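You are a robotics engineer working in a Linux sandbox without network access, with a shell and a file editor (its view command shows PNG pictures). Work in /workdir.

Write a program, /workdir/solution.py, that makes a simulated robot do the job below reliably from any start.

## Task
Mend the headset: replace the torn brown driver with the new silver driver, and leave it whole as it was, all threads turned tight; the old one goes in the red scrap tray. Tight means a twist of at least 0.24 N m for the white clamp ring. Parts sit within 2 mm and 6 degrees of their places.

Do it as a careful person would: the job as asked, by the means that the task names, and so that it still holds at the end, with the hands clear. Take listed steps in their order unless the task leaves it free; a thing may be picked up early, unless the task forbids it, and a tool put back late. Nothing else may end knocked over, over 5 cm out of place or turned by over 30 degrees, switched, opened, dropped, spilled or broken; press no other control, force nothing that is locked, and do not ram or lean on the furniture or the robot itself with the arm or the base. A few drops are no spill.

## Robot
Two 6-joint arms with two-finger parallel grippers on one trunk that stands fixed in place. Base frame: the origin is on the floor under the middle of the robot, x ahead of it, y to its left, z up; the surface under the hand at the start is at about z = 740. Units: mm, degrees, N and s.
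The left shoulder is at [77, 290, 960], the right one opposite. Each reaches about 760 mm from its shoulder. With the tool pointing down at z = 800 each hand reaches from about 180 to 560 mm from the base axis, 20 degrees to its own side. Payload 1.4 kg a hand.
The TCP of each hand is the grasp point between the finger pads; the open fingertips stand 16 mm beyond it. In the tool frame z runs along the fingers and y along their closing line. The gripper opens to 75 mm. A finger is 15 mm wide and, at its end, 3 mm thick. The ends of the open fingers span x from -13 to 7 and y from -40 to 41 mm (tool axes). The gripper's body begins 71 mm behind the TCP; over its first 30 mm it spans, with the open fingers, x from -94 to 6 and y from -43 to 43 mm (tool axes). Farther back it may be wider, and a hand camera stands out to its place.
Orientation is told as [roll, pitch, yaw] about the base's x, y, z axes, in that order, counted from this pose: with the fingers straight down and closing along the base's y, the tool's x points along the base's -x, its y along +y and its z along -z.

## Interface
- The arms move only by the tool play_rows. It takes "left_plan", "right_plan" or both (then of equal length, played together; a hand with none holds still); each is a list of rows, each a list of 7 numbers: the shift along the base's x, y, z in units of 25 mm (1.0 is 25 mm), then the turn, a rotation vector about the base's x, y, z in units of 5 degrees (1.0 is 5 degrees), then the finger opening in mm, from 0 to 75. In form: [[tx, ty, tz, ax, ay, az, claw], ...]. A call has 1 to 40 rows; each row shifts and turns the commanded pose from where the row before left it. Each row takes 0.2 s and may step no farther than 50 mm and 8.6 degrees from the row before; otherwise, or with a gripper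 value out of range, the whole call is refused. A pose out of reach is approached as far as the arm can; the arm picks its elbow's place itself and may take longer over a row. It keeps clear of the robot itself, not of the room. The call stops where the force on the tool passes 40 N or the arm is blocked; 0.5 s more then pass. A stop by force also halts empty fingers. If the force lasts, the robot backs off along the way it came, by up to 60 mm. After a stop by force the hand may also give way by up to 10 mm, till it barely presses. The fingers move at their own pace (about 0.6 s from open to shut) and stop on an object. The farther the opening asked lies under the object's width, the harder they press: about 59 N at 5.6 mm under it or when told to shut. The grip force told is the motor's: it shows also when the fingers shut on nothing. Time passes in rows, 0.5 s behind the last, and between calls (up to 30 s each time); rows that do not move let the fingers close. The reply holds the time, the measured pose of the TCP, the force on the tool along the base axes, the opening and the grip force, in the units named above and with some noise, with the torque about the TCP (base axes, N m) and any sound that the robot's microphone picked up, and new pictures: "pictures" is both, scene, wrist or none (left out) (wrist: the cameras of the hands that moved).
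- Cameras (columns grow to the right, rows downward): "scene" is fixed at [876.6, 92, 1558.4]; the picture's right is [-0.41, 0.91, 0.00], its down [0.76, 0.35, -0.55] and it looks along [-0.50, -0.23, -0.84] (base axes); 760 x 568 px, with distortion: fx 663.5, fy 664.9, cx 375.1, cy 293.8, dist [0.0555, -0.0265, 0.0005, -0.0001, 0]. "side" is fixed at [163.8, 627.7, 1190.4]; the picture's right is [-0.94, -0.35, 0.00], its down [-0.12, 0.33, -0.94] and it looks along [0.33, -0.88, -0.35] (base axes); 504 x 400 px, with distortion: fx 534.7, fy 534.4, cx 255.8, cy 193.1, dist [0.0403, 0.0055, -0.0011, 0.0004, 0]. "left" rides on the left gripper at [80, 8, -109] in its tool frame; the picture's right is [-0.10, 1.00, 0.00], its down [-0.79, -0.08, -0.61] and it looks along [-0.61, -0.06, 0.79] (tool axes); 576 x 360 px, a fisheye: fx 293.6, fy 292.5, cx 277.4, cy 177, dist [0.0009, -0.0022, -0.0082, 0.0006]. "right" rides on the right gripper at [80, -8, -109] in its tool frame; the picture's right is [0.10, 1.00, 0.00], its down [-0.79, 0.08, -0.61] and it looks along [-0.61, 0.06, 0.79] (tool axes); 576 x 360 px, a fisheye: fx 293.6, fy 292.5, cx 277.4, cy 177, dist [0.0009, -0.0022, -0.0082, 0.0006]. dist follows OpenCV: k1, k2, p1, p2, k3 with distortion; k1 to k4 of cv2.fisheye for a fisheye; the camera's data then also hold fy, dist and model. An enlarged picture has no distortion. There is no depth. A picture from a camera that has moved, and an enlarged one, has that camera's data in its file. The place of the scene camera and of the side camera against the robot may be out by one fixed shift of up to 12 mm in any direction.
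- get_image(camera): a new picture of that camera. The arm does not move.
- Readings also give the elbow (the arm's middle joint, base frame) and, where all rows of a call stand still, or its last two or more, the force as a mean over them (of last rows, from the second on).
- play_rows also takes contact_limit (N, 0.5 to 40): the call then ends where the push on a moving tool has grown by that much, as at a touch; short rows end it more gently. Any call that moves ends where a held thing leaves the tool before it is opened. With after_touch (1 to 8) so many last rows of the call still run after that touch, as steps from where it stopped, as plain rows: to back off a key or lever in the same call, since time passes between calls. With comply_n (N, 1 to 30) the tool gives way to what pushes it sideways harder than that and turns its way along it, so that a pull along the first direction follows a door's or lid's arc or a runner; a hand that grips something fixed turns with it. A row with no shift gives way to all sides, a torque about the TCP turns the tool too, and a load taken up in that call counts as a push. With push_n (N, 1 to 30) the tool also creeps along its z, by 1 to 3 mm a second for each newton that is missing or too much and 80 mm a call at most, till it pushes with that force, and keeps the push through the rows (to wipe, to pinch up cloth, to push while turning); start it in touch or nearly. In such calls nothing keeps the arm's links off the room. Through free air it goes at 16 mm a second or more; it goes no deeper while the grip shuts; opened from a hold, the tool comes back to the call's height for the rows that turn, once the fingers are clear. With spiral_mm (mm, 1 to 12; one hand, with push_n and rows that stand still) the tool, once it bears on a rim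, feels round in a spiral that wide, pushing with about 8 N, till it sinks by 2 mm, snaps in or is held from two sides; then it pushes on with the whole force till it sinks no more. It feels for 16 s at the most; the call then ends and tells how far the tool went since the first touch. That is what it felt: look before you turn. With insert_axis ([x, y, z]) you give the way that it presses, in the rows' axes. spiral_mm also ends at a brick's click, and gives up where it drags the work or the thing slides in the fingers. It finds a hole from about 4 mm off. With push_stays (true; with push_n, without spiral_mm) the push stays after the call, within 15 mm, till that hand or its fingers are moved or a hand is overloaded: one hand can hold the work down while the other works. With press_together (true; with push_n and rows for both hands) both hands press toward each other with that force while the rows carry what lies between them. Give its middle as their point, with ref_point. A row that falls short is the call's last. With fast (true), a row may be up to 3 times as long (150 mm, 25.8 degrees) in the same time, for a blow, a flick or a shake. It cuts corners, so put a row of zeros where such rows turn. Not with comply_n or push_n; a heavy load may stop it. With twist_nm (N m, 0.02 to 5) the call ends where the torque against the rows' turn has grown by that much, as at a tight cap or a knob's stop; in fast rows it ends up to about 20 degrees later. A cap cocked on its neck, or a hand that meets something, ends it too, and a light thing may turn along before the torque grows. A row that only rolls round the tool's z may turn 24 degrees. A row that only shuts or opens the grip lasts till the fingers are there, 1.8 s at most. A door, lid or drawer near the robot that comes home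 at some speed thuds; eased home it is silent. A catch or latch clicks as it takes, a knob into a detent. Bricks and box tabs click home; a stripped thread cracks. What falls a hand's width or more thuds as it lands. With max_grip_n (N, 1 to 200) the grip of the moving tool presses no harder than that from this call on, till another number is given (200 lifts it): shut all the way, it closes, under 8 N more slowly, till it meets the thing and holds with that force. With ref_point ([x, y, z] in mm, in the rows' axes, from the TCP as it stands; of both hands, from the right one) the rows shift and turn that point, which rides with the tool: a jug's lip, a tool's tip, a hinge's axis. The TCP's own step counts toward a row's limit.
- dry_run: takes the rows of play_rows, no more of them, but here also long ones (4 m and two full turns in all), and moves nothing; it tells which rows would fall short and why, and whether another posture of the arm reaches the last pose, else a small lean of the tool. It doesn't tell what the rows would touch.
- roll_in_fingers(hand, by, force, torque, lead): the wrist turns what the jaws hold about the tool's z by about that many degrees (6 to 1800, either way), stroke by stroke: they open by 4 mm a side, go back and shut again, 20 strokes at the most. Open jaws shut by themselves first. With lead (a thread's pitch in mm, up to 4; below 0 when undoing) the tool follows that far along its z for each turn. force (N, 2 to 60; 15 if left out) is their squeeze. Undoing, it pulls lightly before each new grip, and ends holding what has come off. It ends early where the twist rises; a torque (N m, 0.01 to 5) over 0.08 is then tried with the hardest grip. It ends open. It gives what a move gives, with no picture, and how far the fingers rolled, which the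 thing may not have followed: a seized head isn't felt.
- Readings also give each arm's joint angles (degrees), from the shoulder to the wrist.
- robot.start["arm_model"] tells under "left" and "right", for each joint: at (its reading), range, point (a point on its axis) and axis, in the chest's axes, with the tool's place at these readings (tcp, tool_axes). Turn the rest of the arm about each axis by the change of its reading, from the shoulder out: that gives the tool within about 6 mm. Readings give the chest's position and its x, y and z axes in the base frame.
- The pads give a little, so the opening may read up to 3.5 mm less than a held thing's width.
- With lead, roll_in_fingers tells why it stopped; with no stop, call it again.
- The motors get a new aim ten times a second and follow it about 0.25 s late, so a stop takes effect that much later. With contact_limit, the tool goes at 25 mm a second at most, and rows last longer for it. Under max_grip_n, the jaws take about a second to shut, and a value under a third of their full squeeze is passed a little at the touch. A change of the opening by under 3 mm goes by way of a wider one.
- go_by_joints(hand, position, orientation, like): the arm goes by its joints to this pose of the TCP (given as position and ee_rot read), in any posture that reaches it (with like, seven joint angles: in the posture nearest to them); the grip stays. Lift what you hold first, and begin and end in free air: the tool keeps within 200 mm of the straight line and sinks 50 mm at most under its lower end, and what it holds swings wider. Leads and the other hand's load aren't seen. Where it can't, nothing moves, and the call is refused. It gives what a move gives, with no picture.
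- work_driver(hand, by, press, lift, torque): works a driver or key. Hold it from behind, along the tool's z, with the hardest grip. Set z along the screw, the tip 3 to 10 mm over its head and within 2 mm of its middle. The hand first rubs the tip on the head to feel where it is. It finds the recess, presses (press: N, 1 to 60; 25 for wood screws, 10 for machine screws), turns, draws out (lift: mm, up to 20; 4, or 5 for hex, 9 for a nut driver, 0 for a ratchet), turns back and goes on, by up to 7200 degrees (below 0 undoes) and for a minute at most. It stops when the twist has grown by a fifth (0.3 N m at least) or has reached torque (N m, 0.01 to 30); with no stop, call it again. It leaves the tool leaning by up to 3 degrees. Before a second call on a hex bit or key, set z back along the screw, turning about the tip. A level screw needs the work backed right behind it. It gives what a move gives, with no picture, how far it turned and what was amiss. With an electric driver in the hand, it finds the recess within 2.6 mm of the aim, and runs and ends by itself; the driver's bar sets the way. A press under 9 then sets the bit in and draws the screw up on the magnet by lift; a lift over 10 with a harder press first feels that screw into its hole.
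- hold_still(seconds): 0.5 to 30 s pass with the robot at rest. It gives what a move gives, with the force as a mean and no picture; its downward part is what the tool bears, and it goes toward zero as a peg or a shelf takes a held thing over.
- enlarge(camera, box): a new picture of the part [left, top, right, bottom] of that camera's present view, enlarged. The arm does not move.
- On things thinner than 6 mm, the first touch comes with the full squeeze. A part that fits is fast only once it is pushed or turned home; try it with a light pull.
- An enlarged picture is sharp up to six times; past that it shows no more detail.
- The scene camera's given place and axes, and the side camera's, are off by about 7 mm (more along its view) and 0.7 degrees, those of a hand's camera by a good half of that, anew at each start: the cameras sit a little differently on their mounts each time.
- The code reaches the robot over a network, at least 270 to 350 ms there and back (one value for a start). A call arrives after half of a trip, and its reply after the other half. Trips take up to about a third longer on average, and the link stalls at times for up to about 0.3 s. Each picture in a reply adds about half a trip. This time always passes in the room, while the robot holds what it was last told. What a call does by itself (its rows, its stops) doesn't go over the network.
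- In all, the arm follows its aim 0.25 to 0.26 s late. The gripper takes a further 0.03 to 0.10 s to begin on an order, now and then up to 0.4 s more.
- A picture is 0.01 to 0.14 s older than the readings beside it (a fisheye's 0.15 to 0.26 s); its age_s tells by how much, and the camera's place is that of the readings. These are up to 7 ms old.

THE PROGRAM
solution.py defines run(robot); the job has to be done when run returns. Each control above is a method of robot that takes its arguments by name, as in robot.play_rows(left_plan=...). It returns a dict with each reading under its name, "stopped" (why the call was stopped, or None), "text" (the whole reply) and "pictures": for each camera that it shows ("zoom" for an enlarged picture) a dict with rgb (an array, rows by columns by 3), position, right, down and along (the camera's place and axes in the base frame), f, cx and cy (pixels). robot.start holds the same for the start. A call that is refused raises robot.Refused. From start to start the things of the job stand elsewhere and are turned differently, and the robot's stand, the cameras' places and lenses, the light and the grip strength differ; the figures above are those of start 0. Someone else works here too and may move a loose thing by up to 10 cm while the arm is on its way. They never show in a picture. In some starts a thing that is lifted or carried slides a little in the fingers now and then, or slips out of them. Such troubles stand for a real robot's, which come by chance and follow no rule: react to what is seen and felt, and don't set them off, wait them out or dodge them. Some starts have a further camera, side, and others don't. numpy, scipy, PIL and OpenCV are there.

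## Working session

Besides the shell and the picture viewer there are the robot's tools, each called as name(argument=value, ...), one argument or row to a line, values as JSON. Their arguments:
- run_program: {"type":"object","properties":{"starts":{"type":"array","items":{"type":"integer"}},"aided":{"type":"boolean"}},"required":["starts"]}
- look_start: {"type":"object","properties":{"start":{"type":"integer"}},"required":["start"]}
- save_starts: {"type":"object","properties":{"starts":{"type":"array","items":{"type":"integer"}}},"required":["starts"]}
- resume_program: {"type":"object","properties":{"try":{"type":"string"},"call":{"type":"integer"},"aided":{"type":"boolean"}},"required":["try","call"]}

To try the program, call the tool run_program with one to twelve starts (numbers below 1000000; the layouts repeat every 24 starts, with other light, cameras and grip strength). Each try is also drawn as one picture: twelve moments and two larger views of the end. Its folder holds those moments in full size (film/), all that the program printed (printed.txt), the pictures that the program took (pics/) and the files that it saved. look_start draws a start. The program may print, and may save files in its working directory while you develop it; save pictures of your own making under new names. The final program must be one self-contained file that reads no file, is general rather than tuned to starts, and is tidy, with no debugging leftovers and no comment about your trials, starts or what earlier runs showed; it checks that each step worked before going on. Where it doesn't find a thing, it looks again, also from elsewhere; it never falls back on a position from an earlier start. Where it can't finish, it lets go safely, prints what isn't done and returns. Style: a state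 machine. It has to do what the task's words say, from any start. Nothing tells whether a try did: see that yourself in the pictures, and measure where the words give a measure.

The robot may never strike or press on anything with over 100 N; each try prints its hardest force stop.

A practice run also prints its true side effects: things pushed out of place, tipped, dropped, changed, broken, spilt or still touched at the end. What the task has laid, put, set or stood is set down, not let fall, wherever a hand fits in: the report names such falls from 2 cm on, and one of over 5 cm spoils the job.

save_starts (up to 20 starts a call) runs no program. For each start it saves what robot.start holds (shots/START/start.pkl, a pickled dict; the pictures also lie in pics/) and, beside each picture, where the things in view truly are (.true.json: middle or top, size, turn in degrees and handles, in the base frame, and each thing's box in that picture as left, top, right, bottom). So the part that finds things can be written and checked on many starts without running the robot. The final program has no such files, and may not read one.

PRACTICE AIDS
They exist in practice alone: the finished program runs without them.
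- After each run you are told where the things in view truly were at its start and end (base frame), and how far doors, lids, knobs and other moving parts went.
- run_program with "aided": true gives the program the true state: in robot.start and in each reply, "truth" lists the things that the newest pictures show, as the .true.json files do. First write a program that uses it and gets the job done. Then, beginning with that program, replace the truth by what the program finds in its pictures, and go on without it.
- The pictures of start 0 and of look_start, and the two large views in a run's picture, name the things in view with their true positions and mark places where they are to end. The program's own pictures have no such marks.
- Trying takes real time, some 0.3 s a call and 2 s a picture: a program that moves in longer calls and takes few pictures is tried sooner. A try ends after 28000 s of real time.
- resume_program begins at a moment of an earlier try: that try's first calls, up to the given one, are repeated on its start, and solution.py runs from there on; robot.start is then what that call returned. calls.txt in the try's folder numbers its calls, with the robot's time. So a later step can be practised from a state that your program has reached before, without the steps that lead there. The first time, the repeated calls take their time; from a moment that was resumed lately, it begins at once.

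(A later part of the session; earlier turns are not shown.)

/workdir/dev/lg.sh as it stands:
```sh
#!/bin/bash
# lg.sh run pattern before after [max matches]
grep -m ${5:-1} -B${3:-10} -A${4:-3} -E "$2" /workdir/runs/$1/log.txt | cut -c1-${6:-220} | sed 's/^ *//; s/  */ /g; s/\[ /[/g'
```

run_program(
  starts=[186,214,215,206,208,180,175,176,177,178,179,183],
)

```text
start 186: the program ran to its end; ended at 1486 s after 1062 calls; force stops 0; side effects: none; picture: runs/069_start186/film.png
truly, at the start (base frame, mm): new silver driver middle [500.0, -106.0, 760.0], turned -35.0 degrees; copper grille middle [547.0, 95.0, 789.0], turned -90.0 degrees; white clamp ring middle [547.0, 95.0, 787.0], turned -90.0 degrees; grey ear pad middle [547.0, 95.0, 793.0], turned -90.0 degrees; torn brown driver middle [547.0, 95.0, 783.0], turned -90.0 degrees; scrap top [445.0, -215.0, 756.0], turned -90.0 degrees; red scrap tray middle [445.0, -215.0, 763.0], turned -90.0 degrees; teal work board middle [485.0, 65.0, 756.0], turned -90.0 degrees; one-ear headset middle [487.0, 97.0, 768.0], turned -90.0 degrees
truly, at the end (base frame, mm): new silver driver middle [548.0, 93.0, 783.0], turned 7.0 degrees; copper grille middle [548.0, 93.0, 789.0], turned -100.0 degrees; white clamp ring middle [548.0, 93.0, 786.0], turned -66.0 degrees; grey ear pad middle [548.0, 93.0, 793.0], turned -98.0 degrees; torn brown driver middle [446.0, -216.0, 764.0], turned -128.0 degrees; scrap top [445.0, -215.0, 756.0], turned -90.0 degrees; red scrap tray middle [445.0, -215.0, 763.0], turned -90.0 degrees; one-ear headset middle [489.0, 97.0, 768.0], turned -92.0 degrees; teal work board middle [485.0, 65.0, 756.0], turned -90.0 degrees
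get bearings
loosen pad
take pad off
unscrew ring
take ring off
take grille off
take old driver out
scrap old driver
check tray
fit new driver
fit grille
set ring on
tighten ring
fit pad
  setback: the ear pad no longer lies where it did
recover
fit pad
The headset is mended.

start 214: the program ran to its end; ended at 1592 s after 1195 calls; force stops 0; side effects: none; picture: runs/069_start214/film.png
truly, at the start (base frame, mm): new silver driver middle [626.0, -185.0, 760.0], turned 85.0 degrees; copper grille middle [547.0, 95.0, 789.0], turned -90.0 degrees; white clamp ring middle [547.0, 95.0, 787.0], turned -90.0 degrees; grey ear pad middle [547.0, 95.0, 793.0], turned -90.0 degrees; torn brown driver middle [547.0, 95.0, 783.0], turned -90.0 degrees; scrap top [445.0, -215.0, 756.0], turned -90.0 degrees; red scrap tray middle [445.0, -215.0, 763.0], turned -90.0 degrees; one-ear headset middle [487.0, 97.0, 768.0], turned -90.0 degrees; teal work board middle [485.0, 65.0, 756.0], turned -90.0 degrees
truly, at the end (base frame, mm): new silver driver middle [547.0, 94.0, 783.0], turned 100.0 degrees; copper grille middle [546.0, 94.0, 789.0], turned -100.0 degrees; white clamp ring middle [547.0, 94.0, 786.0], turned 4.0 degrees; grey ear pad middle [547.0, 94.0, 793.0], turned -91.0 degrees; torn brown driver middle [447.0, -216.0, 764.0], turned -131.0 degrees; scrap top [445.0, -215.0, 756.0], turned -90.0 degrees; red scrap tray middle [445.0, -215.0, 763.0], turned -90.0 degrees; one-ear headset middle [488.0, 98.0, 768.0], turned -91.0 degrees; teal work board middle [485.0, 65.0, 756.0], turned -90.0 degrees
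get bearings
loosen pad
take pad off
unscrew ring
take ring off
take grille off
take old driver out
scrap old driver
check tray
fit new driver
fit grille
  setback: the grille does not sit level in the fingers
recover
fit grille
set ring on
tighten ring
fit pad
The headset is mended.

start 215: the program ran to its end; ended at 1422 s after 1033 calls; force stops 0; side effects: none; picture: runs/069_start215/film.png
truly, at the start (base frame, mm): new silver driver middle [539.0, -29.0, 760.0], turned 68.0 degrees; copper grille middle [547.0, 145.0, 789.0], turned -90.0 degrees; white clamp ring middle [547.0, 145.0, 787.0], turned -90.0 degrees; grey ear pad middle [547.0, 145.0, 793.0], turned -90.0 degrees; torn brown driver middle [547.0, 145.0, 783.0], turned -90.0 degrees; scrap top [523.0, -137.0, 756.0], turned 147.0 degrees; one-ear headset middle [487.0, 147.0, 768.0], turned -90.0 degrees; teal work board middle [485.0, 115.0, 756.0], turned -90.0 degrees; red scrap tray middle [523.0, -137.0, 763.0], turned 147.0 degrees
truly, at the end (base frame, mm): new silver driver middle [548.0, 143.0, 783.0], turned 75.0 degrees; copper grille middle [548.0, 143.0, 789.0], turned -98.0 degrees; white clamp ring middle [549.0, 143.0, 786.0], turned -35.0 degrees; grey ear pad middle [549.0, 143.0, 793.0], turned -87.0 degrees; torn brown driver middle [523.0, -135.0, 764.0], turned -139.0 degrees; scrap top [523.0, -137.0, 756.0], turned 147.0 degrees; red scrap tray middle [523.0, -137.0, 763.0], turned 147.0 degrees; one-ear headset middle [489.0, 147.0, 768.0], turned -92.0 degrees; teal work board middle [485.0, 115.0, 756.0], turned -90.0 degrees
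get bearings
loosen pad
take pad off
unscrew ring
take ring off
take grille off
take old driver out
scrap old driver
check tray
fit new driver
fit grille
set ring on
tighten ring
fit pad
The headset is mended.

start 206: the program ran to its end; ended at 1469 s after 1069 calls; force stops 0; side effects: none; picture: runs/069_start206/film.png
truly, at the start (base frame, mm): new silver driver middle [598.0, -195.0, 760.0], turned -2.0 degrees; copper grille middle [547.0, 95.0, 789.0], turned -90.0 degrees; white clamp ring middle [547.0, 95.0, 787.0], turned -90.0 degrees; grey ear pad middle [547.0, 95.0, 793.0], turned -90.0 degrees; torn brown driver middle [547.0, 95.0, 783.0], turned -90.0 degrees; scrap top [445.0, -215.0, 756.0], turned -90.0 degrees; red scrap tray middle [445.0, -215.0, 763.0], turned -90.0 degrees; teal work board middle [485.0, 65.0, 756.0], turned -90.0 degrees; one-ear headset middle [487.0, 98.0, 768.0], turned -90.0 degrees
truly, at the end (base frame, mm): new silver driver middle [549.0, 94.0, 783.0], turned 44.0 degrees; copper grille middle [549.0, 93.0, 789.0], turned -92.0 degrees; white clamp ring middle [549.0, 93.0, 786.0], turned -42.0 degrees; grey ear pad middle [549.0, 93.0, 793.0], turned -80.0 degrees; torn brown driver middle [448.0, -215.0, 764.0], turned -133.0 degrees; scrap top [445.0, -215.0, 756.0], turned -90.0 degrees; red scrap tray middle [445.0, -215.0, 763.0], turned -90.0 degrees; one-ear headset middle [489.0, 98.0, 768.0], turned -92.0 degrees; teal work board middle [485.0, 65.0, 756.0], turned -90.0 degrees
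get bearings
loosen pad
take pad off
unscrew ring
take ring off
take grille off
take old driver out
scrap old driver
check tray
fit new driver
fit grille
set ring on
tighten ring
fit pad
The headset is mended.

start 208: the program ran to its end; ended at 1465 s after 873 calls; force stops 0; side effects: none; picture: runs/069_start208/film.png
truly, at the start (base frame, mm): new silver driver middle [636.0, -190.0, 760.0], turned 117.0 degrees; copper grille middle [547.0, 95.0, 789.0], turned -90.0 degrees; white clamp ring middle [547.0, 95.0, 787.0], turned -90.0 degrees; grey ear pad middle [547.0, 95.0, 793.0], turned -90.0 degrees; torn brown driver middle [547.0, 95.0, 783.0], turned -90.0 degrees; scrap top [472.0, -158.0, 756.0], turned 10.0 degrees; red scrap tray middle [472.0, -158.0, 763.0], turned 10.0 degrees; one-ear headset middle [487.0, 97.0, 768.0], turned -90.0 degrees; teal work board middle [485.0, 65.0, 756.0], turned -90.0 degrees
truly, at the end (base frame, mm): new silver driver middle [371.0, -41.0, 760.0], turned 156.0 degrees; copper grille middle [544.0, 269.0, 755.0], turned -68.0 degrees; white clamp ring middle [424.0, 278.0, 760.0], turned 37.0 degrees; grey ear pad middle [401.0, 173.0, 767.0], turned -87.0 degrees; torn brown driver middle [473.0, -158.0, 764.0], turned -121.0 degrees; scrap top [472.0, -158.0, 756.0], turned 10.0 degrees; red scrap tray middle [472.0, -158.0, 763.0], turned 10.0 degrees; one-ear headset middle [488.0, 98.0, 768.0], turned -88.0 degrees; teal work board middle [485.0, 65.0, 756.0], turned -90.0 degrees
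get bearings
loosen pad
take pad off
unscrew ring
take ring off
take grille off
take old driver out
scrap old driver
check tray
fit new driver
  setback: the new driver no longer lies where it did
recover
fit new driver
  setback: the new driver no longer lies where it did
recover
fit new driver
  setback: the new driver no longer lies where it did
recover
fit new driver
  setback: the new driver no longer lies where it did
recover
fit new driver
  setback: the new driver no longer lies where it did
recover
fit new driver
  setback: the new driver no longer lies where it did
recover
fit new driver
  setback: the new driver no longer lies where it did
recover
fit new driver
  setback: the new driver no longer lies where it did
recover
fit new driver
  setback: the new driver no longer lies where it did
recover
fit new driver
  setback: the new driver no longer lies where it did
recover
Giving up at: fit new driver
Not done: fit the new driver; fit the grille; tighten the clamp ring; fit the ear pad

start 180: the program ran to its end; ended at 1457 s after 1027 calls; force stops 0; side effects: none; picture: runs/069_start180/film.png
truly, at the start (base frame, mm): new silver driver middle [532.0, -95.0, 760.0], turned 175.0 degrees; copper grille middle [547.0, 145.0, 789.0], turned -90.0 degrees; white clamp ring middle [547.0, 145.0, 787.0], turned -90.0 degrees; grey ear pad middle [547.0, 145.0, 793.0], turned -90.0 degrees; torn brown driver middle [547.0, 145.0, 783.0], turned -90.0 degrees; scrap top [445.0, -165.0, 756.0], turned -90.0 degrees; red scrap tray middle [445.0, -165.0, 763.0], turned -90.0 degrees; teal work board middle [485.0, 115.0, 756.0], turned -90.0 degrees; one-ear headset middle [487.0, 147.0, 768.0], turned -90.0 degrees
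truly, at the end (base frame, mm): new silver driver middle [548.0, 143.0, 783.0], turned -124.0 degrees; copper grille middle [548.0, 143.0, 789.0], turned -97.0 degrees; white clamp ring middle [549.0, 143.0, 786.0], turned -1.0 degrees; grey ear pad middle [549.0, 143.0, 793.0], turned -92.0 degrees; torn brown driver middle [448.0, -166.0, 764.0], turned -131.0 degrees; scrap top [445.0, -165.0, 756.0], turned -90.0 degrees; red scrap tray middle [445.0, -165.0, 763.0], turned -90.0 degrees; one-ear headset middle [489.0, 147.0, 768.0], turned -92.0 degrees; teal work board middle [485.0, 115.0, 756.0], turned -90.0 degrees
get bearings
loosen pad
take pad off
unscrew ring
take ring off
take grille off
take old driver out
scrap old driver
check tray
fit new driver
  setback: the new driver no longer lies where it did
recover
fit new driver
fit grille
set ring on
tighten ring
fit pad
The headset is mended.

start 175: the program ran to its end; ended at 1351 s after 964 calls; force stops 0; side effects: none; picture: runs/069_start175/film.png
truly, at the start (base frame, mm): new silver driver middle [525.0, 12.0, 760.0], turned -110.0 degrees; copper grille middle [497.0, 195.0, 789.0], turned -90.0 degrees; white clamp ring middle [497.0, 195.0, 787.0], turned -90.0 degrees; grey ear pad middle [497.0, 195.0, 793.0], turned -90.0 degrees; torn brown driver middle [497.0, 195.0, 783.0], turned -90.0 degrees; scrap top [422.0, -57.0, 756.0], turned -179.0 degrees; one-ear headset middle [437.0, 198.0, 768.0], turned -90.0 degrees; red scrap tray middle [422.0, -57.0, 763.0], turned -179.0 degrees; teal work board middle [435.0, 165.0, 756.0], turned -90.0 degrees
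truly, at the end (base frame, mm): new silver driver middle [495.0, 195.0, 783.0], turned -108.0 degrees; copper grille middle [495.0, 196.0, 789.0], turned -96.0 degrees; white clamp ring middle [496.0, 195.0, 786.0], turned -57.0 degrees; grey ear pad middle [496.0, 195.0, 793.0], turned -88.0 degrees; torn brown driver middle [425.0, -58.0, 764.0], turned -137.0 degrees; scrap top [422.0, -57.0, 756.0], turned -179.0 degrees; red scrap tray middle [422.0, -57.0, 763.0], turned -179.0 degrees; one-ear headset middle [436.0, 198.0, 768.0], turned -91.0 degrees; teal work board middle [435.0, 165.0, 756.0], turned -90.0 degrees
get bearings
loosen pad
take pad off
unscrew ring
take ring off
take grille off
take old driver out
scrap old driver
check tray
fit new driver
  setback: the fingers sit too deep or too high on the driver
recover
fit new driver
fit grille
  setback: the grille does not sit level in the fingers
recover
fit grille
set ring on
tighten ring
fit pad
The headset is mended.

start 176: the program ran to its end; ended at 1189 s after 872 calls; force stops 0; side effects: none; picture: runs/069_start176/film.png
truly, at the start (base frame, mm): new silver driver middle [425.0, -32.0, 760.0], turned 88.0 degrees; copper grille middle [447.0, 145.0, 789.0], turned -90.0 degrees; white clamp ring middle [447.0, 145.0, 787.0], turned -90.0 degrees; grey ear pad middle [447.0, 145.0, 793.0], turned -90.0 degrees; torn brown driver middle [447.0, 145.0, 783.0], turned -90.0 degrees; scrap top [345.0, -165.0, 756.0], turned -90.0 degrees; red scrap tray middle [345.0, -165.0, 763.0], turned -90.0 degrees; one-ear headset middle [387.0, 148.0, 768.0], turned -90.0 degrees; teal work board middle [385.0, 115.0, 756.0], turned -90.0 degrees
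truly, at the end (base frame, mm): new silver driver middle [445.0, 145.0, 783.0], turned 103.0 degrees; copper grille middle [445.0, 145.0, 789.0], turned -95.0 degrees; white clamp ring middle [446.0, 145.0, 786.0], turned -66.0 degrees; grey ear pad middle [446.0, 145.0, 793.0], turned -89.0 degrees; torn brown driver middle [347.0, -165.0, 764.0], turned -131.0 degrees; scrap top [345.0, -165.0, 756.0], turned -90.0 degrees; red scrap tray middle [345.0, -165.0, 763.0], turned -90.0 degrees; one-ear headset middle [386.0, 148.0, 768.0], turned -91.0 degrees; teal work board middle [385.0, 115.0, 756.0], turned -90.0 degrees
get bearings
loosen pad
take pad off
unscrew ring
take ring off
take grille off
take old driver out
scrap old driver
check tray
fit new driver
  setback: the fingers sit too deep or too high on the driver
recover
fit new driver
fit grille
set ring on
tighten ring
fit pad
The headset is mended.

start 177: the program ran to its end; ended at 1332 s after 915 calls; force stops 0; side effects: none; picture: runs/069_start177/film.png
truly, at the start (base frame, mm): new silver driver middle [617.0, -34.0, 760.0], turned 136.0 degrees; copper grille middle [547.0, 195.0, 789.0], turned -90.0 degrees; white clamp ring middle [547.0, 195.0, 787.0], turned -90.0 degrees; grey ear pad middle [547.0, 195.0, 793.0], turned -90.0 degrees; torn brown driver middle [547.0, 195.0, 783.0], turned -90.0 degrees; scrap top [470.0, -50.0, 756.0], turned 36.0 degrees; red scrap tray middle [470.0, -50.0, 763.0], turned 36.0 degrees; one-ear headset middle [487.0, 198.0, 768.0], turned -90.0 degrees; teal work board middle [485.0, 165.0, 756.0], turned -90.0 degrees
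truly, at the end (base frame, mm): new silver driver middle [546.0, 195.0, 783.0], turned 161.0 degrees; copper grille middle [546.0, 195.0, 789.0], turned -94.0 degrees; white clamp ring middle [547.0, 194.0, 786.0], turned -52.0 degrees; grey ear pad middle [547.0, 194.0, 793.0], turned -86.0 degrees; torn brown driver middle [469.0, -52.0, 764.0], turned -132.0 degrees; scrap top [470.0, -50.0, 756.0], turned 36.0 degrees; red scrap tray middle [470.0, -50.0, 763.0], turned 36.0 degrees; one-ear headset middle [487.0, 198.0, 768.0], turned -91.0 degrees; teal work board middle [485.0, 165.0, 756.0], turned -90.0 degrees
get bearings
loosen pad
take pad off
unscrew ring
take ring off
take grille off
take old driver out
scrap old driver
check tray
fit new driver
fit grille
set ring on
tighten ring
fit pad
  setback: the ear pad no longer lies where it did
recover
fit pad
The headset is mended.

start 178: the program ran to its end; ended at 1328 s after 932 calls; force stops 0; side effects: none; picture: runs/069_start178/film.png
truly, at the start (base frame, mm): new silver driver middle [492.0, -159.0, 760.0], turned -33.0 degrees; copper grille middle [497.0, 145.0, 789.0], turned -90.0 degrees; white clamp ring middle [497.0, 145.0, 787.0], turned -90.0 degrees; grey ear pad middle [497.0, 145.0, 793.0], turned -90.0 degrees; torn brown driver middle [497.0, 145.0, 783.0], turned -90.0 degrees; scrap top [395.0, -165.0, 756.0], turned -90.0 degrees; red scrap tray middle [395.0, -165.0, 763.0], turned -90.0 degrees; teal work board middle [435.0, 115.0, 756.0], turned -90.0 degrees; one-ear headset middle [437.0, 148.0, 768.0], turned -90.0 degrees
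truly, at the end (base frame, mm): new silver driver middle [496.0, 145.0, 783.0], turned 22.0 degrees; copper grille middle [496.0, 145.0, 789.0], turned -96.0 degrees; white clamp ring middle [497.0, 145.0, 786.0], turned -44.0 degrees; grey ear pad middle [497.0, 145.0, 793.0], turned -90.0 degrees; torn brown driver middle [399.0, -165.0, 764.0], turned -147.0 degrees; scrap top [395.0, -165.0, 756.0], turned -90.0 degrees; red scrap tray middle [395.0, -165.0, 763.0], turned -90.0 degrees; one-ear headset middle [437.0, 148.0, 768.0], turned -91.0 degrees; teal work board middle [435.0, 115.0, 756.0], turned -90.0 degrees
get bearings
loosen pad
take pad off
unscrew ring
take ring off
take grille off
take old driver out
scrap old driver
check tray
fit new driver
fit grille
set ring on
tighten ring
fit pad
The headset is mended.

start 179: the program ran to its end; ended at 1348 s after 970 calls; force stops 0; side effects: none; picture: runs/069_start179/film.png
truly, at the start (base frame, mm): new silver driver middle [528.0, -135.0, 760.0], turned 113.0 degrees; copper grille middle [447.0, 145.0, 789.0], turned -90.0 degrees; white clamp ring middle [447.0, 145.0, 787.0], turned -90.0 degrees; grey ear pad middle [447.0, 145.0, 793.0], turned -90.0 degrees; torn brown driver middle [447.0, 145.0, 783.0], turned -90.0 degrees; scrap top [345.0, -165.0, 756.0], turned -90.0 degrees; red scrap tray middle [345.0, -165.0, 763.0], turned -90.0 degrees; one-ear headset middle [387.0, 147.0, 768.0], turned -90.0 degrees; teal work board middle [385.0, 115.0, 756.0], turned -90.0 degrees
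truly, at the end (base frame, mm): new silver driver middle [446.0, 145.0, 783.0], turned 117.0 degrees; copper grille middle [445.0, 145.0, 789.0], turned -105.0 degrees; white clamp ring middle [446.0, 145.0, 786.0], turned -62.0 degrees; grey ear pad middle [446.0, 145.0, 793.0], turned -43.0 degrees; torn brown driver middle [345.0, -166.0, 764.0], turned -136.0 degrees; scrap top [345.0, -165.0, 756.0], turned -90.0 degrees; red scrap tray middle [345.0, -165.0, 763.0], turned -90.0 degrees; one-ear headset middle [386.0, 148.0, 768.0], turned -91.0 degrees; teal work board middle [385.0, 115.0, 756.0], turned -90.0 degrees
get bearings
loosen pad
take pad off
unscrew ring
take ring off
take grille off
take old driver out
scrap old driver
check tray
fit new driver
fit grille
set ring on
tighten ring
fit pad
  setback: the fingers do not get round the ear pad
recover
fit pad
  setback: the fingers do not get round the ear pad
recover
fit pad
The headset is mended.

start 183: the program ran to its end; ended at 1290 s after 941 calls; force stops 0; side effects: none; picture: runs/069_start183/film.png
truly, at the start (base frame, mm): new silver driver middle [506.0, -218.0, 760.0], turned 143.0 degrees; copper grille middle [497.0, 45.0, 789.0], turned -90.0 degrees; white clamp ring middle [497.0, 45.0, 787.0], turned -90.0 degrees; grey ear pad middle [497.0, 45.0, 793.0], turned -90.0 degrees; torn brown driver middle [497.0, 45.0, 783.0], turned -90.0 degrees; scrap top [395.0, -265.0, 756.0], turned -90.0 degrees; red scrap tray middle [395.0, -265.0, 763.0], turned -90.0 degrees; one-ear headset middle [437.0, 47.0, 768.0], turned -90.0 degrees; teal work board middle [435.0, 15.0, 756.0], turned -90.0 degrees
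truly, at the end (base frame, mm): new silver driver middle [497.0, 44.0, 783.0], turned 103.0 degrees; copper grille middle [497.0, 44.0, 789.0], turned -93.0 degrees; white clamp ring middle [497.0, 44.0, 786.0], turned -53.0 degrees; grey ear pad middle [497.0, 44.0, 793.0], turned -86.0 degrees; torn brown driver middle [397.0, -266.0, 764.0], turned -135.0 degrees; scrap top [395.0, -265.0, 756.0], turned -90.0 degrees; red scrap tray middle [395.0, -265.0, 763.0], turned -90.0 degrees; one-ear headset middle [437.0, 48.0, 768.0], turned -91.0 degrees; teal work board middle [435.0, 15.0, 756.0], turned -90.0 degrees
get bearings
loosen pad
take pad off
unscrew ring
take ring off
take grille off
take old driver out
scrap old driver
check tray
fit new driver
fit grille
set ring on
tighten ring
fit pad
The headset is mended.
```

```bash
cd /workdir/dev; ./lg.sh 069_start208 'no longer lies' 3 14 3 170; for s in 214 180; do grep 'stroke -1' ../runs/069_start$s/log.txt | tail -2 | cut -c1-200; done
```

```text
[616] descend () {'stall': 4} ok=True steps=5 tip-goal=[1.2 1.1 0.5]
[625] look l tip=[-121.4 -105.5 47.1] rpy=[1.5 -22.2 -48.8] jump=[-8.9 2.8 0.7] n=[100] w=54.0
fit new driver: guess=[-114.8 -106.9 16. ] None
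setback: the new driver no longer lies where it did
recover
== recover at call 626, t=None, real 18:07:09
[632] look r tip=[-187. -335.8 210.8] rpy=[0.2 -12.3 35.6] jump=[1.5 4.6 -0.1] n=[273, 274] w=74.7
[632] relook x2
fit* 1s new driver: guess=[-117.5 -110. 18. ] top=[-113.4 -101.8 12. ] at_h=[-116.6 -107.8 18. ] lean=0.7 q=0.82
fit* 0s new driver: guess=[-0.4 -45.2 46.8] None
fit* 1s upturned new driver: guess=[-123.3 -107.6 20.9] top=[-111.1 -96. 13.2] at_h=[-115.2 -103.9 20.9] lean=2.0 q=0.64
fit* 1s upturned new driver: guess=[-164.3 -174.7 11.5] None
fit* 1s upturned new driver: guess=[-179.4 -180.1 52.1] None
fit* 1s upturned new driver: guess=[-130. 52.5 50. ] None
[642] look r tip=[-112. -103.8 49.3] rpy=[-0.2 -11.5 39.4] jump=[-0.4 -4. 0. ] n=[214] w=54.0
fit* 1s new driver: guess=[-113.4 -101.8 12. ] top=[-114.2 -106.1 15.9] at_h=[-112.1 -104.2 12. ] lean=1.1 q=0.93
fit* 1s upturned new driver: guess=[-113.4 -101.8 12. ] top=[-128.2 -107.6 32. ] at_h=[-117.8 -96.3 12. ] lean=42.8@164 q=0.57
fit new driver
== fit_new_driver at call 643, t=None, real 18:07:58
[649] look l tip=[-113.3 -107.9 46.4] rpy=[-0.4 -22.9 -47.7] jump=[-1.8 0.2 0.4] n=[90] w=53.8
fit new driver: guess=[-114.3 -106.2 16. ] None
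setback: the new driver no longer lies where it did
recover
== recover at call 650, t=None, real 18:08:06
[656] look r tip=[-187.6 -337.7 210.8] rpy=[-0.2 -12.1 35.6] jump=[3. 2.5 -0.4] n=[254, 262] w=75.0
[656] relook x2
fit* 1s new driver: guess=[-117.5 -110. 18. ] top=[-115.4 -108.3 17. ] at_h=[-115.9 -109.3 18. ] lean=1.0 q=0.79
fit* 0s new driver: guess=[-0.4 -45.2 46.8] None
fit* 0s upturned new driver: guess=[-26.6 -100.9 11.4] None
fit* 1s upturned new driver: guess=[-123.3 -107.6 20.9] top=[-120.1 -110.6 25.8] at_h=[-117.5 -105.6 20.9] lean=7.1@174 q=0.57
fit* 1s upturned new driver: guess=[-3.2 -128.2 62.8] None
fit* 1s upturned new driver: guess=[-130. 45. 50.] None
[668] look r tip=[-112.9 -111.6 53.5] rpy=[-0.4 -11.4 38.9] jump=[-1.3 -5.1 0.3] n=[259] w=55.5
[668] relook x3
fit* 1s new driver: guess=[-115.4 -108.3 17. ] top=[-114.6 -106.5 16.4] at_h=[-114.9 -106.8 17. ] lean=0.6 q=0.91
fit* 1s upturned new driver: guess=[-115.4 -108.3 17. ] top=[-128.8 -108.5 31.9] at_h=[-121.3 -99.7 17. ] lean=44.9@168 q=0.57
--
== fit_new_driver at call 669, t=None, real 18:08:59
[675] look l tip=[-108.8 -106.9 47.3] rpy=[-0.2 -22.8 -28.2] jump=[2.1 0.8 0.2] n=[101] w=54.1
fit new driver: guess=[-114.4 -106.2 16. ] None
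setback: the new driver no longer lies where it did
recover
== recover at call 676, t=None, real 18:09:08
[682] look r tip=[-186.4 -338.5 209.6] rpy=[0.1 -12. 35.6] jump=[2.5 3. 0.4] n=[260, 269] w=75.1
[682] relook x2
fit* 1s new driver: guess=[-117.5 -110. 18. ] top=[-115.4 -105.5 15.8] at_h=[-116.6 -107.7 18. ] lean=0.5 q=0.90
fit* 0s new driver: guess=[-0.4 -45.2 46.8] None
fit* 1s upturned new driver: guess=[-3.2 -128.2 62.8] None
fit* 1s upturned new driver: guess=[-123.3 -107.6 20.9] top=[-111.1 -94.9 11.9] at_h=[-115.9 -104.2 20.9] lean=2.4 q=0.72
fit* 1s upturned new driver: guess=[-23.7 -105.8 12.7] None
fit* 1s upturned new driver: guess=[-120. 37.5 50. ] None
fit* 1s upturned new driver: guess=[-132.5 50. 50. ] None
[693] look r tip=[-112.6 -108.1 53.6] rpy=[-0.4 -11.6 39.4] jump=[-0.1 -4.5 -0.1] n=[240] w=54.9
fit* 1s new driver: guess=[-115.4 -105.5 15.8] top=[-115.1 -106.9 17.5] at_h=[-114.2 -106. 15.8] lean=0.6 q=0.92
fit* 1s upturned new driver: guess=[-115.4 -105.5 15.8] top=[-128.9 -108.6 33. ] at_h=[-120.1 -98.6 15.8] lean=43.5@166 q=0.60
    [1091] stroke -1 angle=98 twists=[0.12, 0.14, 0.13, 0.11, 0.11, 0.09, 0.08, 0.14, 0.12, 0.05]
    [1120] stroke -1 angle=85 twists=[0.11, 0.12, 0.2, 0.23, 0.28, 0.38, 0.48, 0.6, 0.76]
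    [925] stroke -1 angle=118 twists=[0.05, 0.09, 0.11, 0.12, 0.08, 0.11, 0.09, 0.1, 0.08, 0.11, 0.13, 0.12]
    [954] stroke -1 angle=56 twists=[0.18, 0.16, 0.26, 0.32, 0.42, 0.63]
```

```bash
cd /workdir/dev; cat src/d_job.py | sed -n 1,520p
```

```text
# ---------------------------------------------------------------- room on the mat

class Room:
    """A map of the free space over the mat: what the bare mat was seen through."""

    CELL = 4
    POINTS = plane_points(np.arange(-156, 157, CELL), np.arange(-396, 397, CELL), 0)
    LAYERS = POINTS + np.arange(0, 25, CELL)[:, None, None, None] * UP

    def __init__(self):
        self.free = np.zeros(self.LAYERS.shape[:3], bool)

    def near(self, place, radius):
        return np.linalg.norm(self.POINTS[..., :2] - place[:2], axis=-1) < radius

    def add(self, view):
        self.free |= sample(view.bare, view.project(self.LAYERS)) > 0.9

    def renew(self, views):
        """Believe these views, wherever they reach, over what was seen before."""
        for view in views:
            self.free &= sample(cv2.erode(view.clear, np.ones((5, 5))), view.project(self.LAYERS)) < 0.9
        for view in views:
            self.add(view)

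    def revise(self, view, place, radius):
        """Take whatever this view shows round a place, other than the mat in any shade, as an obstacle."""
        covered = sample((view.clear > 0) & (view.warmth > 0.22), view.project(self.POINTS)) > 0.9
        self.free[0] &= ~(self.near(place, radius) & covered)

    def mark(self, place, radius, free):
        self.free[:, self.near(place, radius)] = free

    def clearances(self):
        blocked = (~self.free.all(0)).astype(np.uint8)
        blocked &= cv2.boxFilter(blocked, -1, (3, 3), normalize=False) > 1
        return self.CELL * cv2.distanceTransform(np.pad(1 - blocked, 1), cv2.DIST_L2, 5)[1:-1, 1:-1]

    def clearance(self, place):
        return float(sample(self.clearances(), self.cells(place[None]))[0])

    def cells(self, points):
        return (points[..., 1::-1] + MAT_HALF[::-1]) / self.CELL

    def crowding(self, points):
        """The share of these points that lies on something other than the mat or the table."""
        return float(sample(~self.free.all(0), self.cells(points)).mean())

    def spot(self, least, wanted, cost, allowed):
        """The allowed place that costs least, counting in what it lacks of the wanted room."""
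        places, clearances = self.POINTS[::2, ::2].reshape(-1, 3), self.clearances()[::2, ::2].ravel()
        costs = [cost(place) - 4 * min(room, wanted + 15) + 60 * max(wanted - room, 0) if room >= least else np.inf
                 for place, room in zip(places, clearances)]
        for index in np.argsort(costs)[:np.isfinite(costs).sum()]:
            if allowed(places[index]):
                return places[index]
        raise Setback("there is no free spot within reach")


# ---------------------------------------------------------------- picking and placing

TRAVEL_HEIGHT = 68
STRAY_HEIGHT = 105
HEADSET_HEIGHT = 34
NEST_PLAY = 3
THREAD_RISE = 3.5
THREAD_TURN = 765
RING_HOLE = 17.5
PRY_OPENING = 42
MOST_SEATING_TILT = 20
TIGHT_TWIST = 0.5
TAKING_TILT = 22


@dataclass
class Grip:
    """A part in the fingers: its top from the tip in tool axes, as it is and as the camera puts it."""
    part: Part
    tilt: float
    offset: np.ndarray
    seen_offset: np.ndarray
    lean: float

    @property
    def droop(self):
        """How much lower the part hangs because it leans."""
        return self.part.radius * np.sin(np.radians(max(self.lean - 2, 0)))


def first(results):
    """The first of these results that is not None; the later ones are not worked out."""
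    return next((result for result in results if result is not None), None)


class Bench:
    """The two hands, what is known of the things on the mat, and the skills to move them."""

    def __init__(self, robot):
        self.robot = robot
        self.heard = []
        self.hands = [Hand(robot, name, self.heard) for name in ("left", "right")]
        self.located = False
        self.worker, self.helper = self.hands
        self.room = Room()
        self.cup = self.nest = self.tray = None
        self.tilt = LEAST_TILT
        self.on_cup = {PAD, RING, GRILLE, OLD_DRIVER}
        self.places = {}   # the tops of the parts that lie loose
        self.lost = {}     # parts that have gone missing, and near which place
        self.tried = []    # the headings of the grips that have failed since the last good one
        self.veer = 0      # by how much a step that is tried again turns away from its usual heading

    # -- looking

    def locate_hands(self):
        """Find the mat, and each hand's true pose over it."""
        axes, origin = find_mat([View(self.robot.get_image(camera=name)["pictures"][name])
                                 for name in ("scene", "left", "right")])
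        for hand in self.hands:
            hand.set_mat(axes, origin)
            hand.calibrate()
            if not hand.localise(hand.view, doubt=80):
                raise Setback(f"the {hand.name} hand does not see the mat's grid")
            self.room.add(hand.view)
        self.square_up()
        self.located = True

    def square_up(self):
        """Take the mat's pose in the base frame from where both hands have found themselves."""
        left, right = self.hands
        axes = rotation([0, 0, heading(left.read_tip - right.read_tip) - heading(left.tip - right.tip)])
        origin = np.mean([hand.read_tip - axes @ hand.tip for hand in self.hands], axis=0)
        for hand in self.hands:
            pose = hand.pose()
            hand.set_mat(axes, origin)
            hand.correct(*pose)
        for hand in self.hands:
            hand.keep_off = self.other(hand).rest_pose()[0]

    @staticmethod
    def rest(hand):
        tip, axes = hand.rest_pose()
        if np.linalg.norm(tip - hand.tip) > 25:
            hand.rise_to(TRAVEL_HEIGHT)
            hand.claw = hand.claw if hand.grip else FULL_OPENING
            hand.move(tip, axes, pace=25)

    def other(self, hand):
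        return self.hands[hand is self.hands[0]]

    def survey(self):
        """Map the bare mat anew from both hands' rest poses."""
        for hand in self.hands:
            self.rest(hand)
        self.room.renew([hand.view for hand in self.hands if hand.look()])

    def overviews(self, hint):
        """Look from one place after another, nearest to the hint first; yields the hand that looks."""
        for hand in sorted(self.hands, key=lambda hand: apart(hand.pivot, hint)):
            self.rest(hand)
            if hand.look():
                yield hand
        targets = plane_points([-60, 90], [-300, -150, 0, 150, 300], 0).reshape(-1, 3)
        for target in sorted(targets, key=lambda target: apart(target, hint)):
            hand = min(self.hands, key=lambda hand: apart(hand.pivot, target))
            yaw = hand.outward(target)
            tip = at(hand.pivot + np.clip(apart(hand.pivot, target) - 90, 220, 400) * rotation([0, 0, yaw])[:, 0], 140)
            if hand.reaches(tip, yaw, LEAST_TILT, headroom=0):
                self.rest(self.other(hand))
                hand.rise_to(TRAVEL_HEIGHT)
                with suppress(Setback):
                    hand.move(tip, attitude(yaw, LEAST_TILT))
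                if hand.look():
                    yield hand

    def candidates(self, hand, part, heights, looks=None):
        """Where the hand's last view may show a part, other than where other parts are known to lie."""
        others = [top for other, top in self.places.items() if other is not part]
        return [place for place in search(hand.view, looks or part.looks, heights, self.lost.get(part.kind))
                if not any(in_line(hand.view, place, other) for other in others)]

    def spy(self, hand, part, z, looks=None):
        """The part's top, if the hand's last view shows it level anywhere at about this height."""
        for place in self.candidates(hand, part, [z], looks)[:3]:
            seen = fit_part(hand.zoom(place, part.radius + 25), part, place)
            if seen and abs(seen.top[2] - z) < 20 and seen.lean < 8:
                return seen.at_height(z)
        return None

    def spy_stray(self, hand, part):
        """Where the hand's last view seems to show a lost part, however it lies; the nearer places first."""
        sightings = []
        for side in sides(part):
            places = self.candidates(hand, side, side.height + STRAY_RISES)
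            near = [place for place in places if apart(place, self.lost[part]) < STRAY_RANGE]
            for place in map(np.array, dict.fromkeys(map(tuple, near[:3] + places[:2]))):
                sightings.append(fit_stray(hand.zoom(place, side.radius + 30), side, place))
        sightings = [seen for seen in sightings if seen and seen.quality > 0.65]
        return sorted(sightings, key=lambda seen: apart(seen.top, self.lost[part]) / 500 - seen.quality)

    def find(self, part):
        """Where a loose part lies: where it was last seen, or else by a search."""
        if part not in self.places:
            top = first(self.spy(hand, part, part.height) for hand in self.overviews(self.helper.pivot))
            if top is None:
                self.lose(part, np.zeros(3), "is not to be seen")
            self.places[part] = top
        return self.places[part]

    def lose(self, part, place, how):
        """Note that a part has gone missing near a place, and break off the step."""
        self.on_cup.discard(part)
        self.places.pop(part, None)
        self.lost[part] = place
        raise Setback(f"the {part.name} {how}")

    def find_tray(self):
        self.tray = first(find_tray(hand.view) for hand in self.overviews(self.helper.pivot))
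        if self.tray is None:
            raise Setback("the scrap tray is not to be seen")

    def nearest_hand(self, place):
        """The hand that works at a place with the least tilt, and that tilt."""
        hand = min(self.hands, key=lambda hand: (hand.least_tilt(place), apart(hand.pivot, place)))
        if np.isinf(hand.least_tilt(place)):
            raise Setback("no hand reaches there")
        return hand, hand.least_tilt(place)

    def tray_is_filled(self):
        """Look into the tray from right over it."""
        for _ in range(2):
            hand, tilt = self.nearest_hand(self.tray.middle + TRAY_HEIGHT * UP)
            self.rest(self.other(hand))
            hand.claw = FULL_OPENING
            hand.hover(at(self.tray.middle, 72), attitude(hand.outward(self.tray.middle), tilt), TRAVEL_HEIGHT)
            tray = find_tray(hand.view)
            if tray and apart(tray.middle, self.tray.middle) < 25:
                return tray.is_filled(hand.view)
            self.find_tray()
        return False

    def see_cup(self, hand):
        """Zoom in on the cup and take its axis anew if its dots show; gives the view and its lift."""
        view = hand.zoom(at(self.cup, 38), 52)
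        cup = fit_cup(view, self.cup)
        if cup is None:
            return view, None
        self.cup = at(cup, 0)
        return view, cup[2]

    def see_on_cup(self, hand, part):
        view = hand.zoom(at(self.cup, 48), 62) if part is PAD else self.see_cup(hand)[0]
        return fit_part(view, part, at(self.cup, part.seat + 1))

    @staticmethod
    def see_held(hand, grip):
        """Follow a part that has slid or tipped in the fingers."""
        top = hand.tip + hand.axes @ grip.offset
        view = hand.zoom(top - 4 * UP, grip.part.radius + 12)
        seen = fit_part(view, grip.part, top) or fit_stray(view, grip.part, top, 10)
        if seen is None:
            raise Setback(f"the {grip.part.name} is not seen in the fingers")
        grip.lean = seen.lean
        slide = seen.top - hand.tip - hand.axes @ grip.seen_offset
        if np.linalg.norm(np.cross(slide, seen.ray)) > 0.5 or np.linalg.norm(slide) > 3:
            grip.offset = grip.offset + hand.axes.T @ slide
            grip.seen_offset = grip.seen_offset + hand.axes.T @ slide

    # -- gripping

    @staticmethod
    def grip_point(part, top, axes, depth):
        """Where the tip goes; a little past the axis, as a leaning finger is lowest at its near corner."""
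        ahead = np.cross(axes[:, 1], UP)
        return top + part.aside * axes[:, 1] + 1.5 * ahead - depth * UP

    def close_on(self, hand, part, see, axes, tilt, depth, tolerance=2.5, fit=fit_part):
        """From a hover, go down round the part that see() finds and shut on it.

        A hand that sinks too deep comes up again, and stops short the next time.
        """
        goal = self.grip_point(part, see(), axes, depth)
        hand.align(goal, axes)
        hand.descend(goal, above=depth + 9)
        hand.look()
        top = see()
        goal = self.grip_point(part, top, axes, depth)
        for short in (0, 1.5, 2.5):
            hand.descend(goal, above=depth + 3.5)
            if not hand.centre(goal, tolerance):
                raise Setback(f"the fingers do not come over the {part.name}")
            hand.descend(goal + short * UP, stall=3)
            hand.relax(0.5)
            if hand.tip[2] > goal[2] - max(2.2, 0.7 * depth):
                break
            hand.rise_to(top[2] + 9, pace=6)
            hand.align(goal, axes)
        if hand.tip[2] > top[2] - 0.45 * part.depth or apart(hand.tip, goal) > 4:
            raise Setback(f"the fingers do not get round the {part.name}")
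        hand.shut(part.force)
        hand.look()
        seen = fit(hand.zoom(top - 4 * UP, part.radius + 12), part, top, 9)
        if seen is None:
            raise Setback(f"the {part.name} has moved in the fingers")
        if abs(hand.opening - part.width) > 2.5 + 0.1 * seen.lean:
            raise Setback(f"the fingers read {hand.opening:.1f} mm on the {part.name}")
        self.tried.clear()
        offsets = [hand.axes.T @ (point - hand.tip) for point in (seen.at_height(top[2]), seen.top)]
        return Grip(part, tilt, *offsets, seen.lean)

    def free_yaw(self, hand, part, top, tilt, axis=UP):
        """The heading, within reach, at which the fingers close level on a part and have room round it."""
        self.room.mark(top, part.radius + 4, True)
        half = part.opening / 2
        prints = np.vstack([plane_points(range(-10, 23, 4), part.aside + side * (half + np.arange(0, 10, 3)), 0)
                            for side in (-1, 1)])
        outward = hand.outward(top)

        def cost(turn):
            axes = rotation([0, 0, outward + turn])
            return (200 * self.room.crowding(top + prints @ axes.T) + 1500 * abs(axes[:, 1] @ axis) + abs(turn) / 3
                    + 60 * sum(abs(wrap(outward + turn - yaw)) < 25 for yaw in self.tried))

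        turns = sorted(range(-90, 91, 10), key=cost)
        self.tried.append(outward + next((turn for turn in turns if hand.reaches(top, outward + turn, tilt, 40)), 0))
        return self.tried[-1]

    def pick_up(self, hand, part, tilt, depth):
        """Take a loose part from where it lies flat."""
        top = self.find(part)

        def see():
            guess = self.places[part]
            seen = fit_part(hand.zoom(guess - 4 * UP, part.radius + 18), part, guess, reach=12)
            if seen is None or not seen.lies_flat(within=7):
                self.lose(part, guess, "no longer lies where it did")
            self.places[part] = seen.at_height(part.height + ground(seen.top))
            return self.places[part]

        self.rest(self.other(hand))
        hand.claw = part.opening
        yaw = hand.outward(top) + self.veer * hand.reaches(top, hand.outward(top) + self.veer, tilt, 40)
        hand.hover(self.grip_point(part, top, attitude(yaw, tilt), -30), attitude(yaw, tilt), TRAVEL_HEIGHT)
        top = see()
        self.room.add(hand.view)
        best = self.free_yaw(hand, part, top, tilt)
        axes = attitude(best, tilt)
        if abs(best - yaw) > 5:
            hand.hover(self.grip_point(part, top, axes, -30), axes, 0)
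        hand.grip = self.close_on(hand, part, see, axes, tilt, depth)
        del self.places[part]

    def retrieve(self, part):
        """Search for a lost part from one place after another, and go up to whatever looks like it."""
        for watcher in self.overviews(self.lost[part]):
            for glimpse in self.spy_stray(watcher, part)[:2]:
                seen = None
                with suppress(Setback):
                    hand, tilt = self.nearest_hand(glimpse.top)
                    self.rest(self.other(hand))
                    self.hover_over(hand, glimpse, hand.outward(glimpse.top), tilt)
                    view = hand.zoom(glimpse.top - 4 * UP, part.radius + 22)
                    seen = likeliest(fit_stray(view, side, glimpse.top) for side in sides(part))
                if seen and seen.quality > 0.65:
                    return self.set_right(hand, seen, tilt)
        raise Setback(f"the {part.name} is not to be seen")

    def hover_over(self, hand, seen, yaw, tilt):
        hand.claw, axes = seen.part.opening, attitude(yaw, tilt)
        hand.hover(self.grip_point(seen.part, seen.top, axes, -40), axes, TRAVEL_HEIGHT)
        return axes

    @staticmethod
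    def follow(hand, seen):
        """A function that sees this part, which may lean, anew each time and gives its top."""
        def see():
            nonlocal seen
            part = seen.part
            seen = fit_stray(hand.zoom(seen.top - 4 * UP, part.radius + 22), part, seen.top)
            if seen is None:
                raise Setback(f"the {part.name} is not where it seemed to be")
            return seen.top
        return see

    def set_right(self, hand, seen, tilt):
        """Note where a part has been found.  One that leans, lies on something or is upturned is laid out anew."""
        part, top = seen.part, seen.top
        self.lost[part.kind] = top
        if seen.lies_flat(within=4.5) and not part.upright:
            self.room.mark(top, part.radius + 3, False)
            self.places[part] = seen.at_height(part.height + ground(top))
        elif apart(top, self.cup) < 6 and top[2] < part.seat + 7 and seen.lean < 8 and not part.upright:
            self.on_cup.add(part)
        else:
            axes = self.hover_over(hand, seen, self.free_yaw(hand, part, top, tilt, seen.axis), tilt)
            depth = min(part.depth + 4 * (part is not PAD), top[2] - ground(top) - 3)
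            hand.grip = self.close_on(hand, part, self.follow(hand, seen), axes, tilt, depth, fit=fit_stray)
        del self.lost[part.kind]
        if part.upright:
            hand = self.turn_over(hand)
        if hand.grip:
            self.park(hand)

    def turn_over(self, giver):
        """Pass an upturned part to the other hand, which takes it by its top; gives that hand.

        The hands point at each other high over the mat.  Each is steered in a frame in which it
        points down at a part that lies a little above the ground.
        """
        taker, part = self.other(giver), giver.grip.part.upright
        middle, top = np.array([490, -30 * giver.side, TABLE_HEIGHT + 225]), (35 + part.height / 2) * UP
        frames = [rotation([0, 0, 10 * giver.side]) @ rotation([-90 * hand.side, 0, 0]) for hand in (giver, taker)]

        def sweep_back():
            for hand in sorted(self.hands, key=lambda hand: hand.grip is not None):
                hand.sweep(*hand.rest_pose())

        for hand in self.hands:
            self.rest(hand)
        with ExitStack() as cleanup:
            cleanup.callback(sweep_back)
            for hand, frame in zip((giver, taker), frames):
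                cleanup.enter_context(hand.framed(frame, middle - 35 * frame[:, 2]))
            axes = attitude(0, giver.grip.tilt)
            giver.sweep(top - axes @ giver.grip.offset, axes)
            taker.claw, axes = part.opening + 6, attitude(-65 * giver.side, TAKING_TILT)
            taker.sweep(top + 70 * UP, axes)
            cleanup.callback(lambda: self.let_go(giver if taker.grip else taker, part.opening + 6, top[2] + 50))
            taker.nudge(-30 * UP, pace=11, rest=1)
            taker.look()
            seen = fit_stray(taker.zoom(top, part.radius + 35), part, top, 30)
            if seen is None:
                raise Setback(f"the {part.name} is not seen in the other hand")
            axes = leaning(seen.axis) @ axes
            taker.grip = self.close_on(taker, part, self.follow(taker, seen), axes, TAKING_TILT, part.depth + 1,
                                       fit=fit_stray)
        taker.look()
        self.see_held(taker, taker.grip)
        return taker

    def hover_over_cup(self, part, yaw=0, aside=0.0, tilt=None):
        hand = self.worker
        self.rest(self.helper)
        axes = attitude(hand.outward(self.cup) + yaw, tilt or self.tilt)
        clearance = TRAVEL_HEIGHT if apart(hand.tip, self.cup) > 15 else part.seat + 10
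        hand.hover(at(self.cup, part.seat + 24) + aside * axes[:, 1], axes, clearance)
        return axes

    @property
    def pad_fast(self):
        """The pad pops when it comes loose and snaps when it goes home; a pull on it tells the same."""
        return next((sound == "snap" for sound in self.heard[::-1] if sound in ("pop", "snap")), True)

    def pry_pad(self):
        """Lever the pad out of its snap, which holds more than the headset weighs.

        One fingertip stands inside the clamp ring and keeps the cup down.  The other finger grips
        the pad's outside and lifts it as the hand rolls towards the headband.
        """
        hand = self.worker
        hand.claw = PRY_OPENING
        side = np.sign(self.cup @ attitude(hand.outward(self.cup), 0)[:, 1])
        aside = side * (PAD.radius + RING_HOLE) / 2
        axes = self.hover_over_cup(PAD, aside=aside)
        seen = self.see_on_cup(hand, PAD)
        if seen is None:
            elsewhere = self.spy(hand, PAD, PAD.seat, HEADSET_LOOKS)
            if elsewhere is None and self.nest is not None:
                self.lose(PAD, self.cup, "has left the cup")
            self.cup = self.cup if elsewhere is None else at(elsewhere, 0)
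            raise Setback("the ear pad is not where the cup was seen")
        self.cup = at(seen.top, 0)
        self.nest = self.cup if self.nest is None else self.nest
        if seen.top[2] > PAD.seat + 3:
            return
        goal = at(self.cup, GRILLE.seat) + aside * axes[:, 1] + 4 * hand.ahead
        hand.align(goal, axes)
        hand.descend(goal, above=PAD.seat + 3 - GRILLE.seat)
        hand.look()
        hand.centre(goal, 2)
        hand.descend(goal, stall=4)
        if hand.tip[2] > RING.seat + 2:
            raise Setback("the fingers do not get round the ear pad")
        hand.nudge(-12 * UP, pace=4)
        hand.shut(200)
        for _ in range(4):
            was_fast = self.pad_fast
            hand.nudge(np.zeros(3), 5 * side * hand.ahead, rest=1)
            if not was_fast or hand.opening < PAD.width + 4:
                break
        hand.open(PRY_OPENING)
        hand.rise_to(PAD.seat + 8, pace=6)

    def cup_stays(self, hand, part):
        """Whether the cup has stayed in its nest now that the part is lifted."""
        hand.look()
        view, lift = self.see_cup(hand)
        if part is not PAD:
            return lift is not None and lift < 1.5
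        grille = fit_part(view, GRILLE, at(self.cup, GRILLE.seat + 2))
        return grille is None or grille.top[2] < GRILLE.seat + 2.8

    def take_off(self, part):
        """Lift a part off the cup; tells whether it came."""
        hand, was_loose = self.worker, not self.pad_fast
        hand.claw = 45 if part in DRIVERS else part.opening
        axes = self.hover_over_cup(part, self.veer, part.aside)
        sightings = [self.see_on_cup(hand, part)]
        if sightings[0] is None:
            self.lose(part, self.cup, "is not seen on the cup")

        def see():
            seen = sightings.pop() if sightings else self.see_on_cup(hand, part)
            if seen is None:
                raise Setback(f"the {part.name} is out of sight")
            if part is PAD:
                self.cup = at(seen.top, 0)
            seated = part is not PAD and seen.lean < 4 and apart(seen.at_height(part.seat), self.cup) < 1.5
            return seen.at_height(part.seat) if seated else seen.top
```

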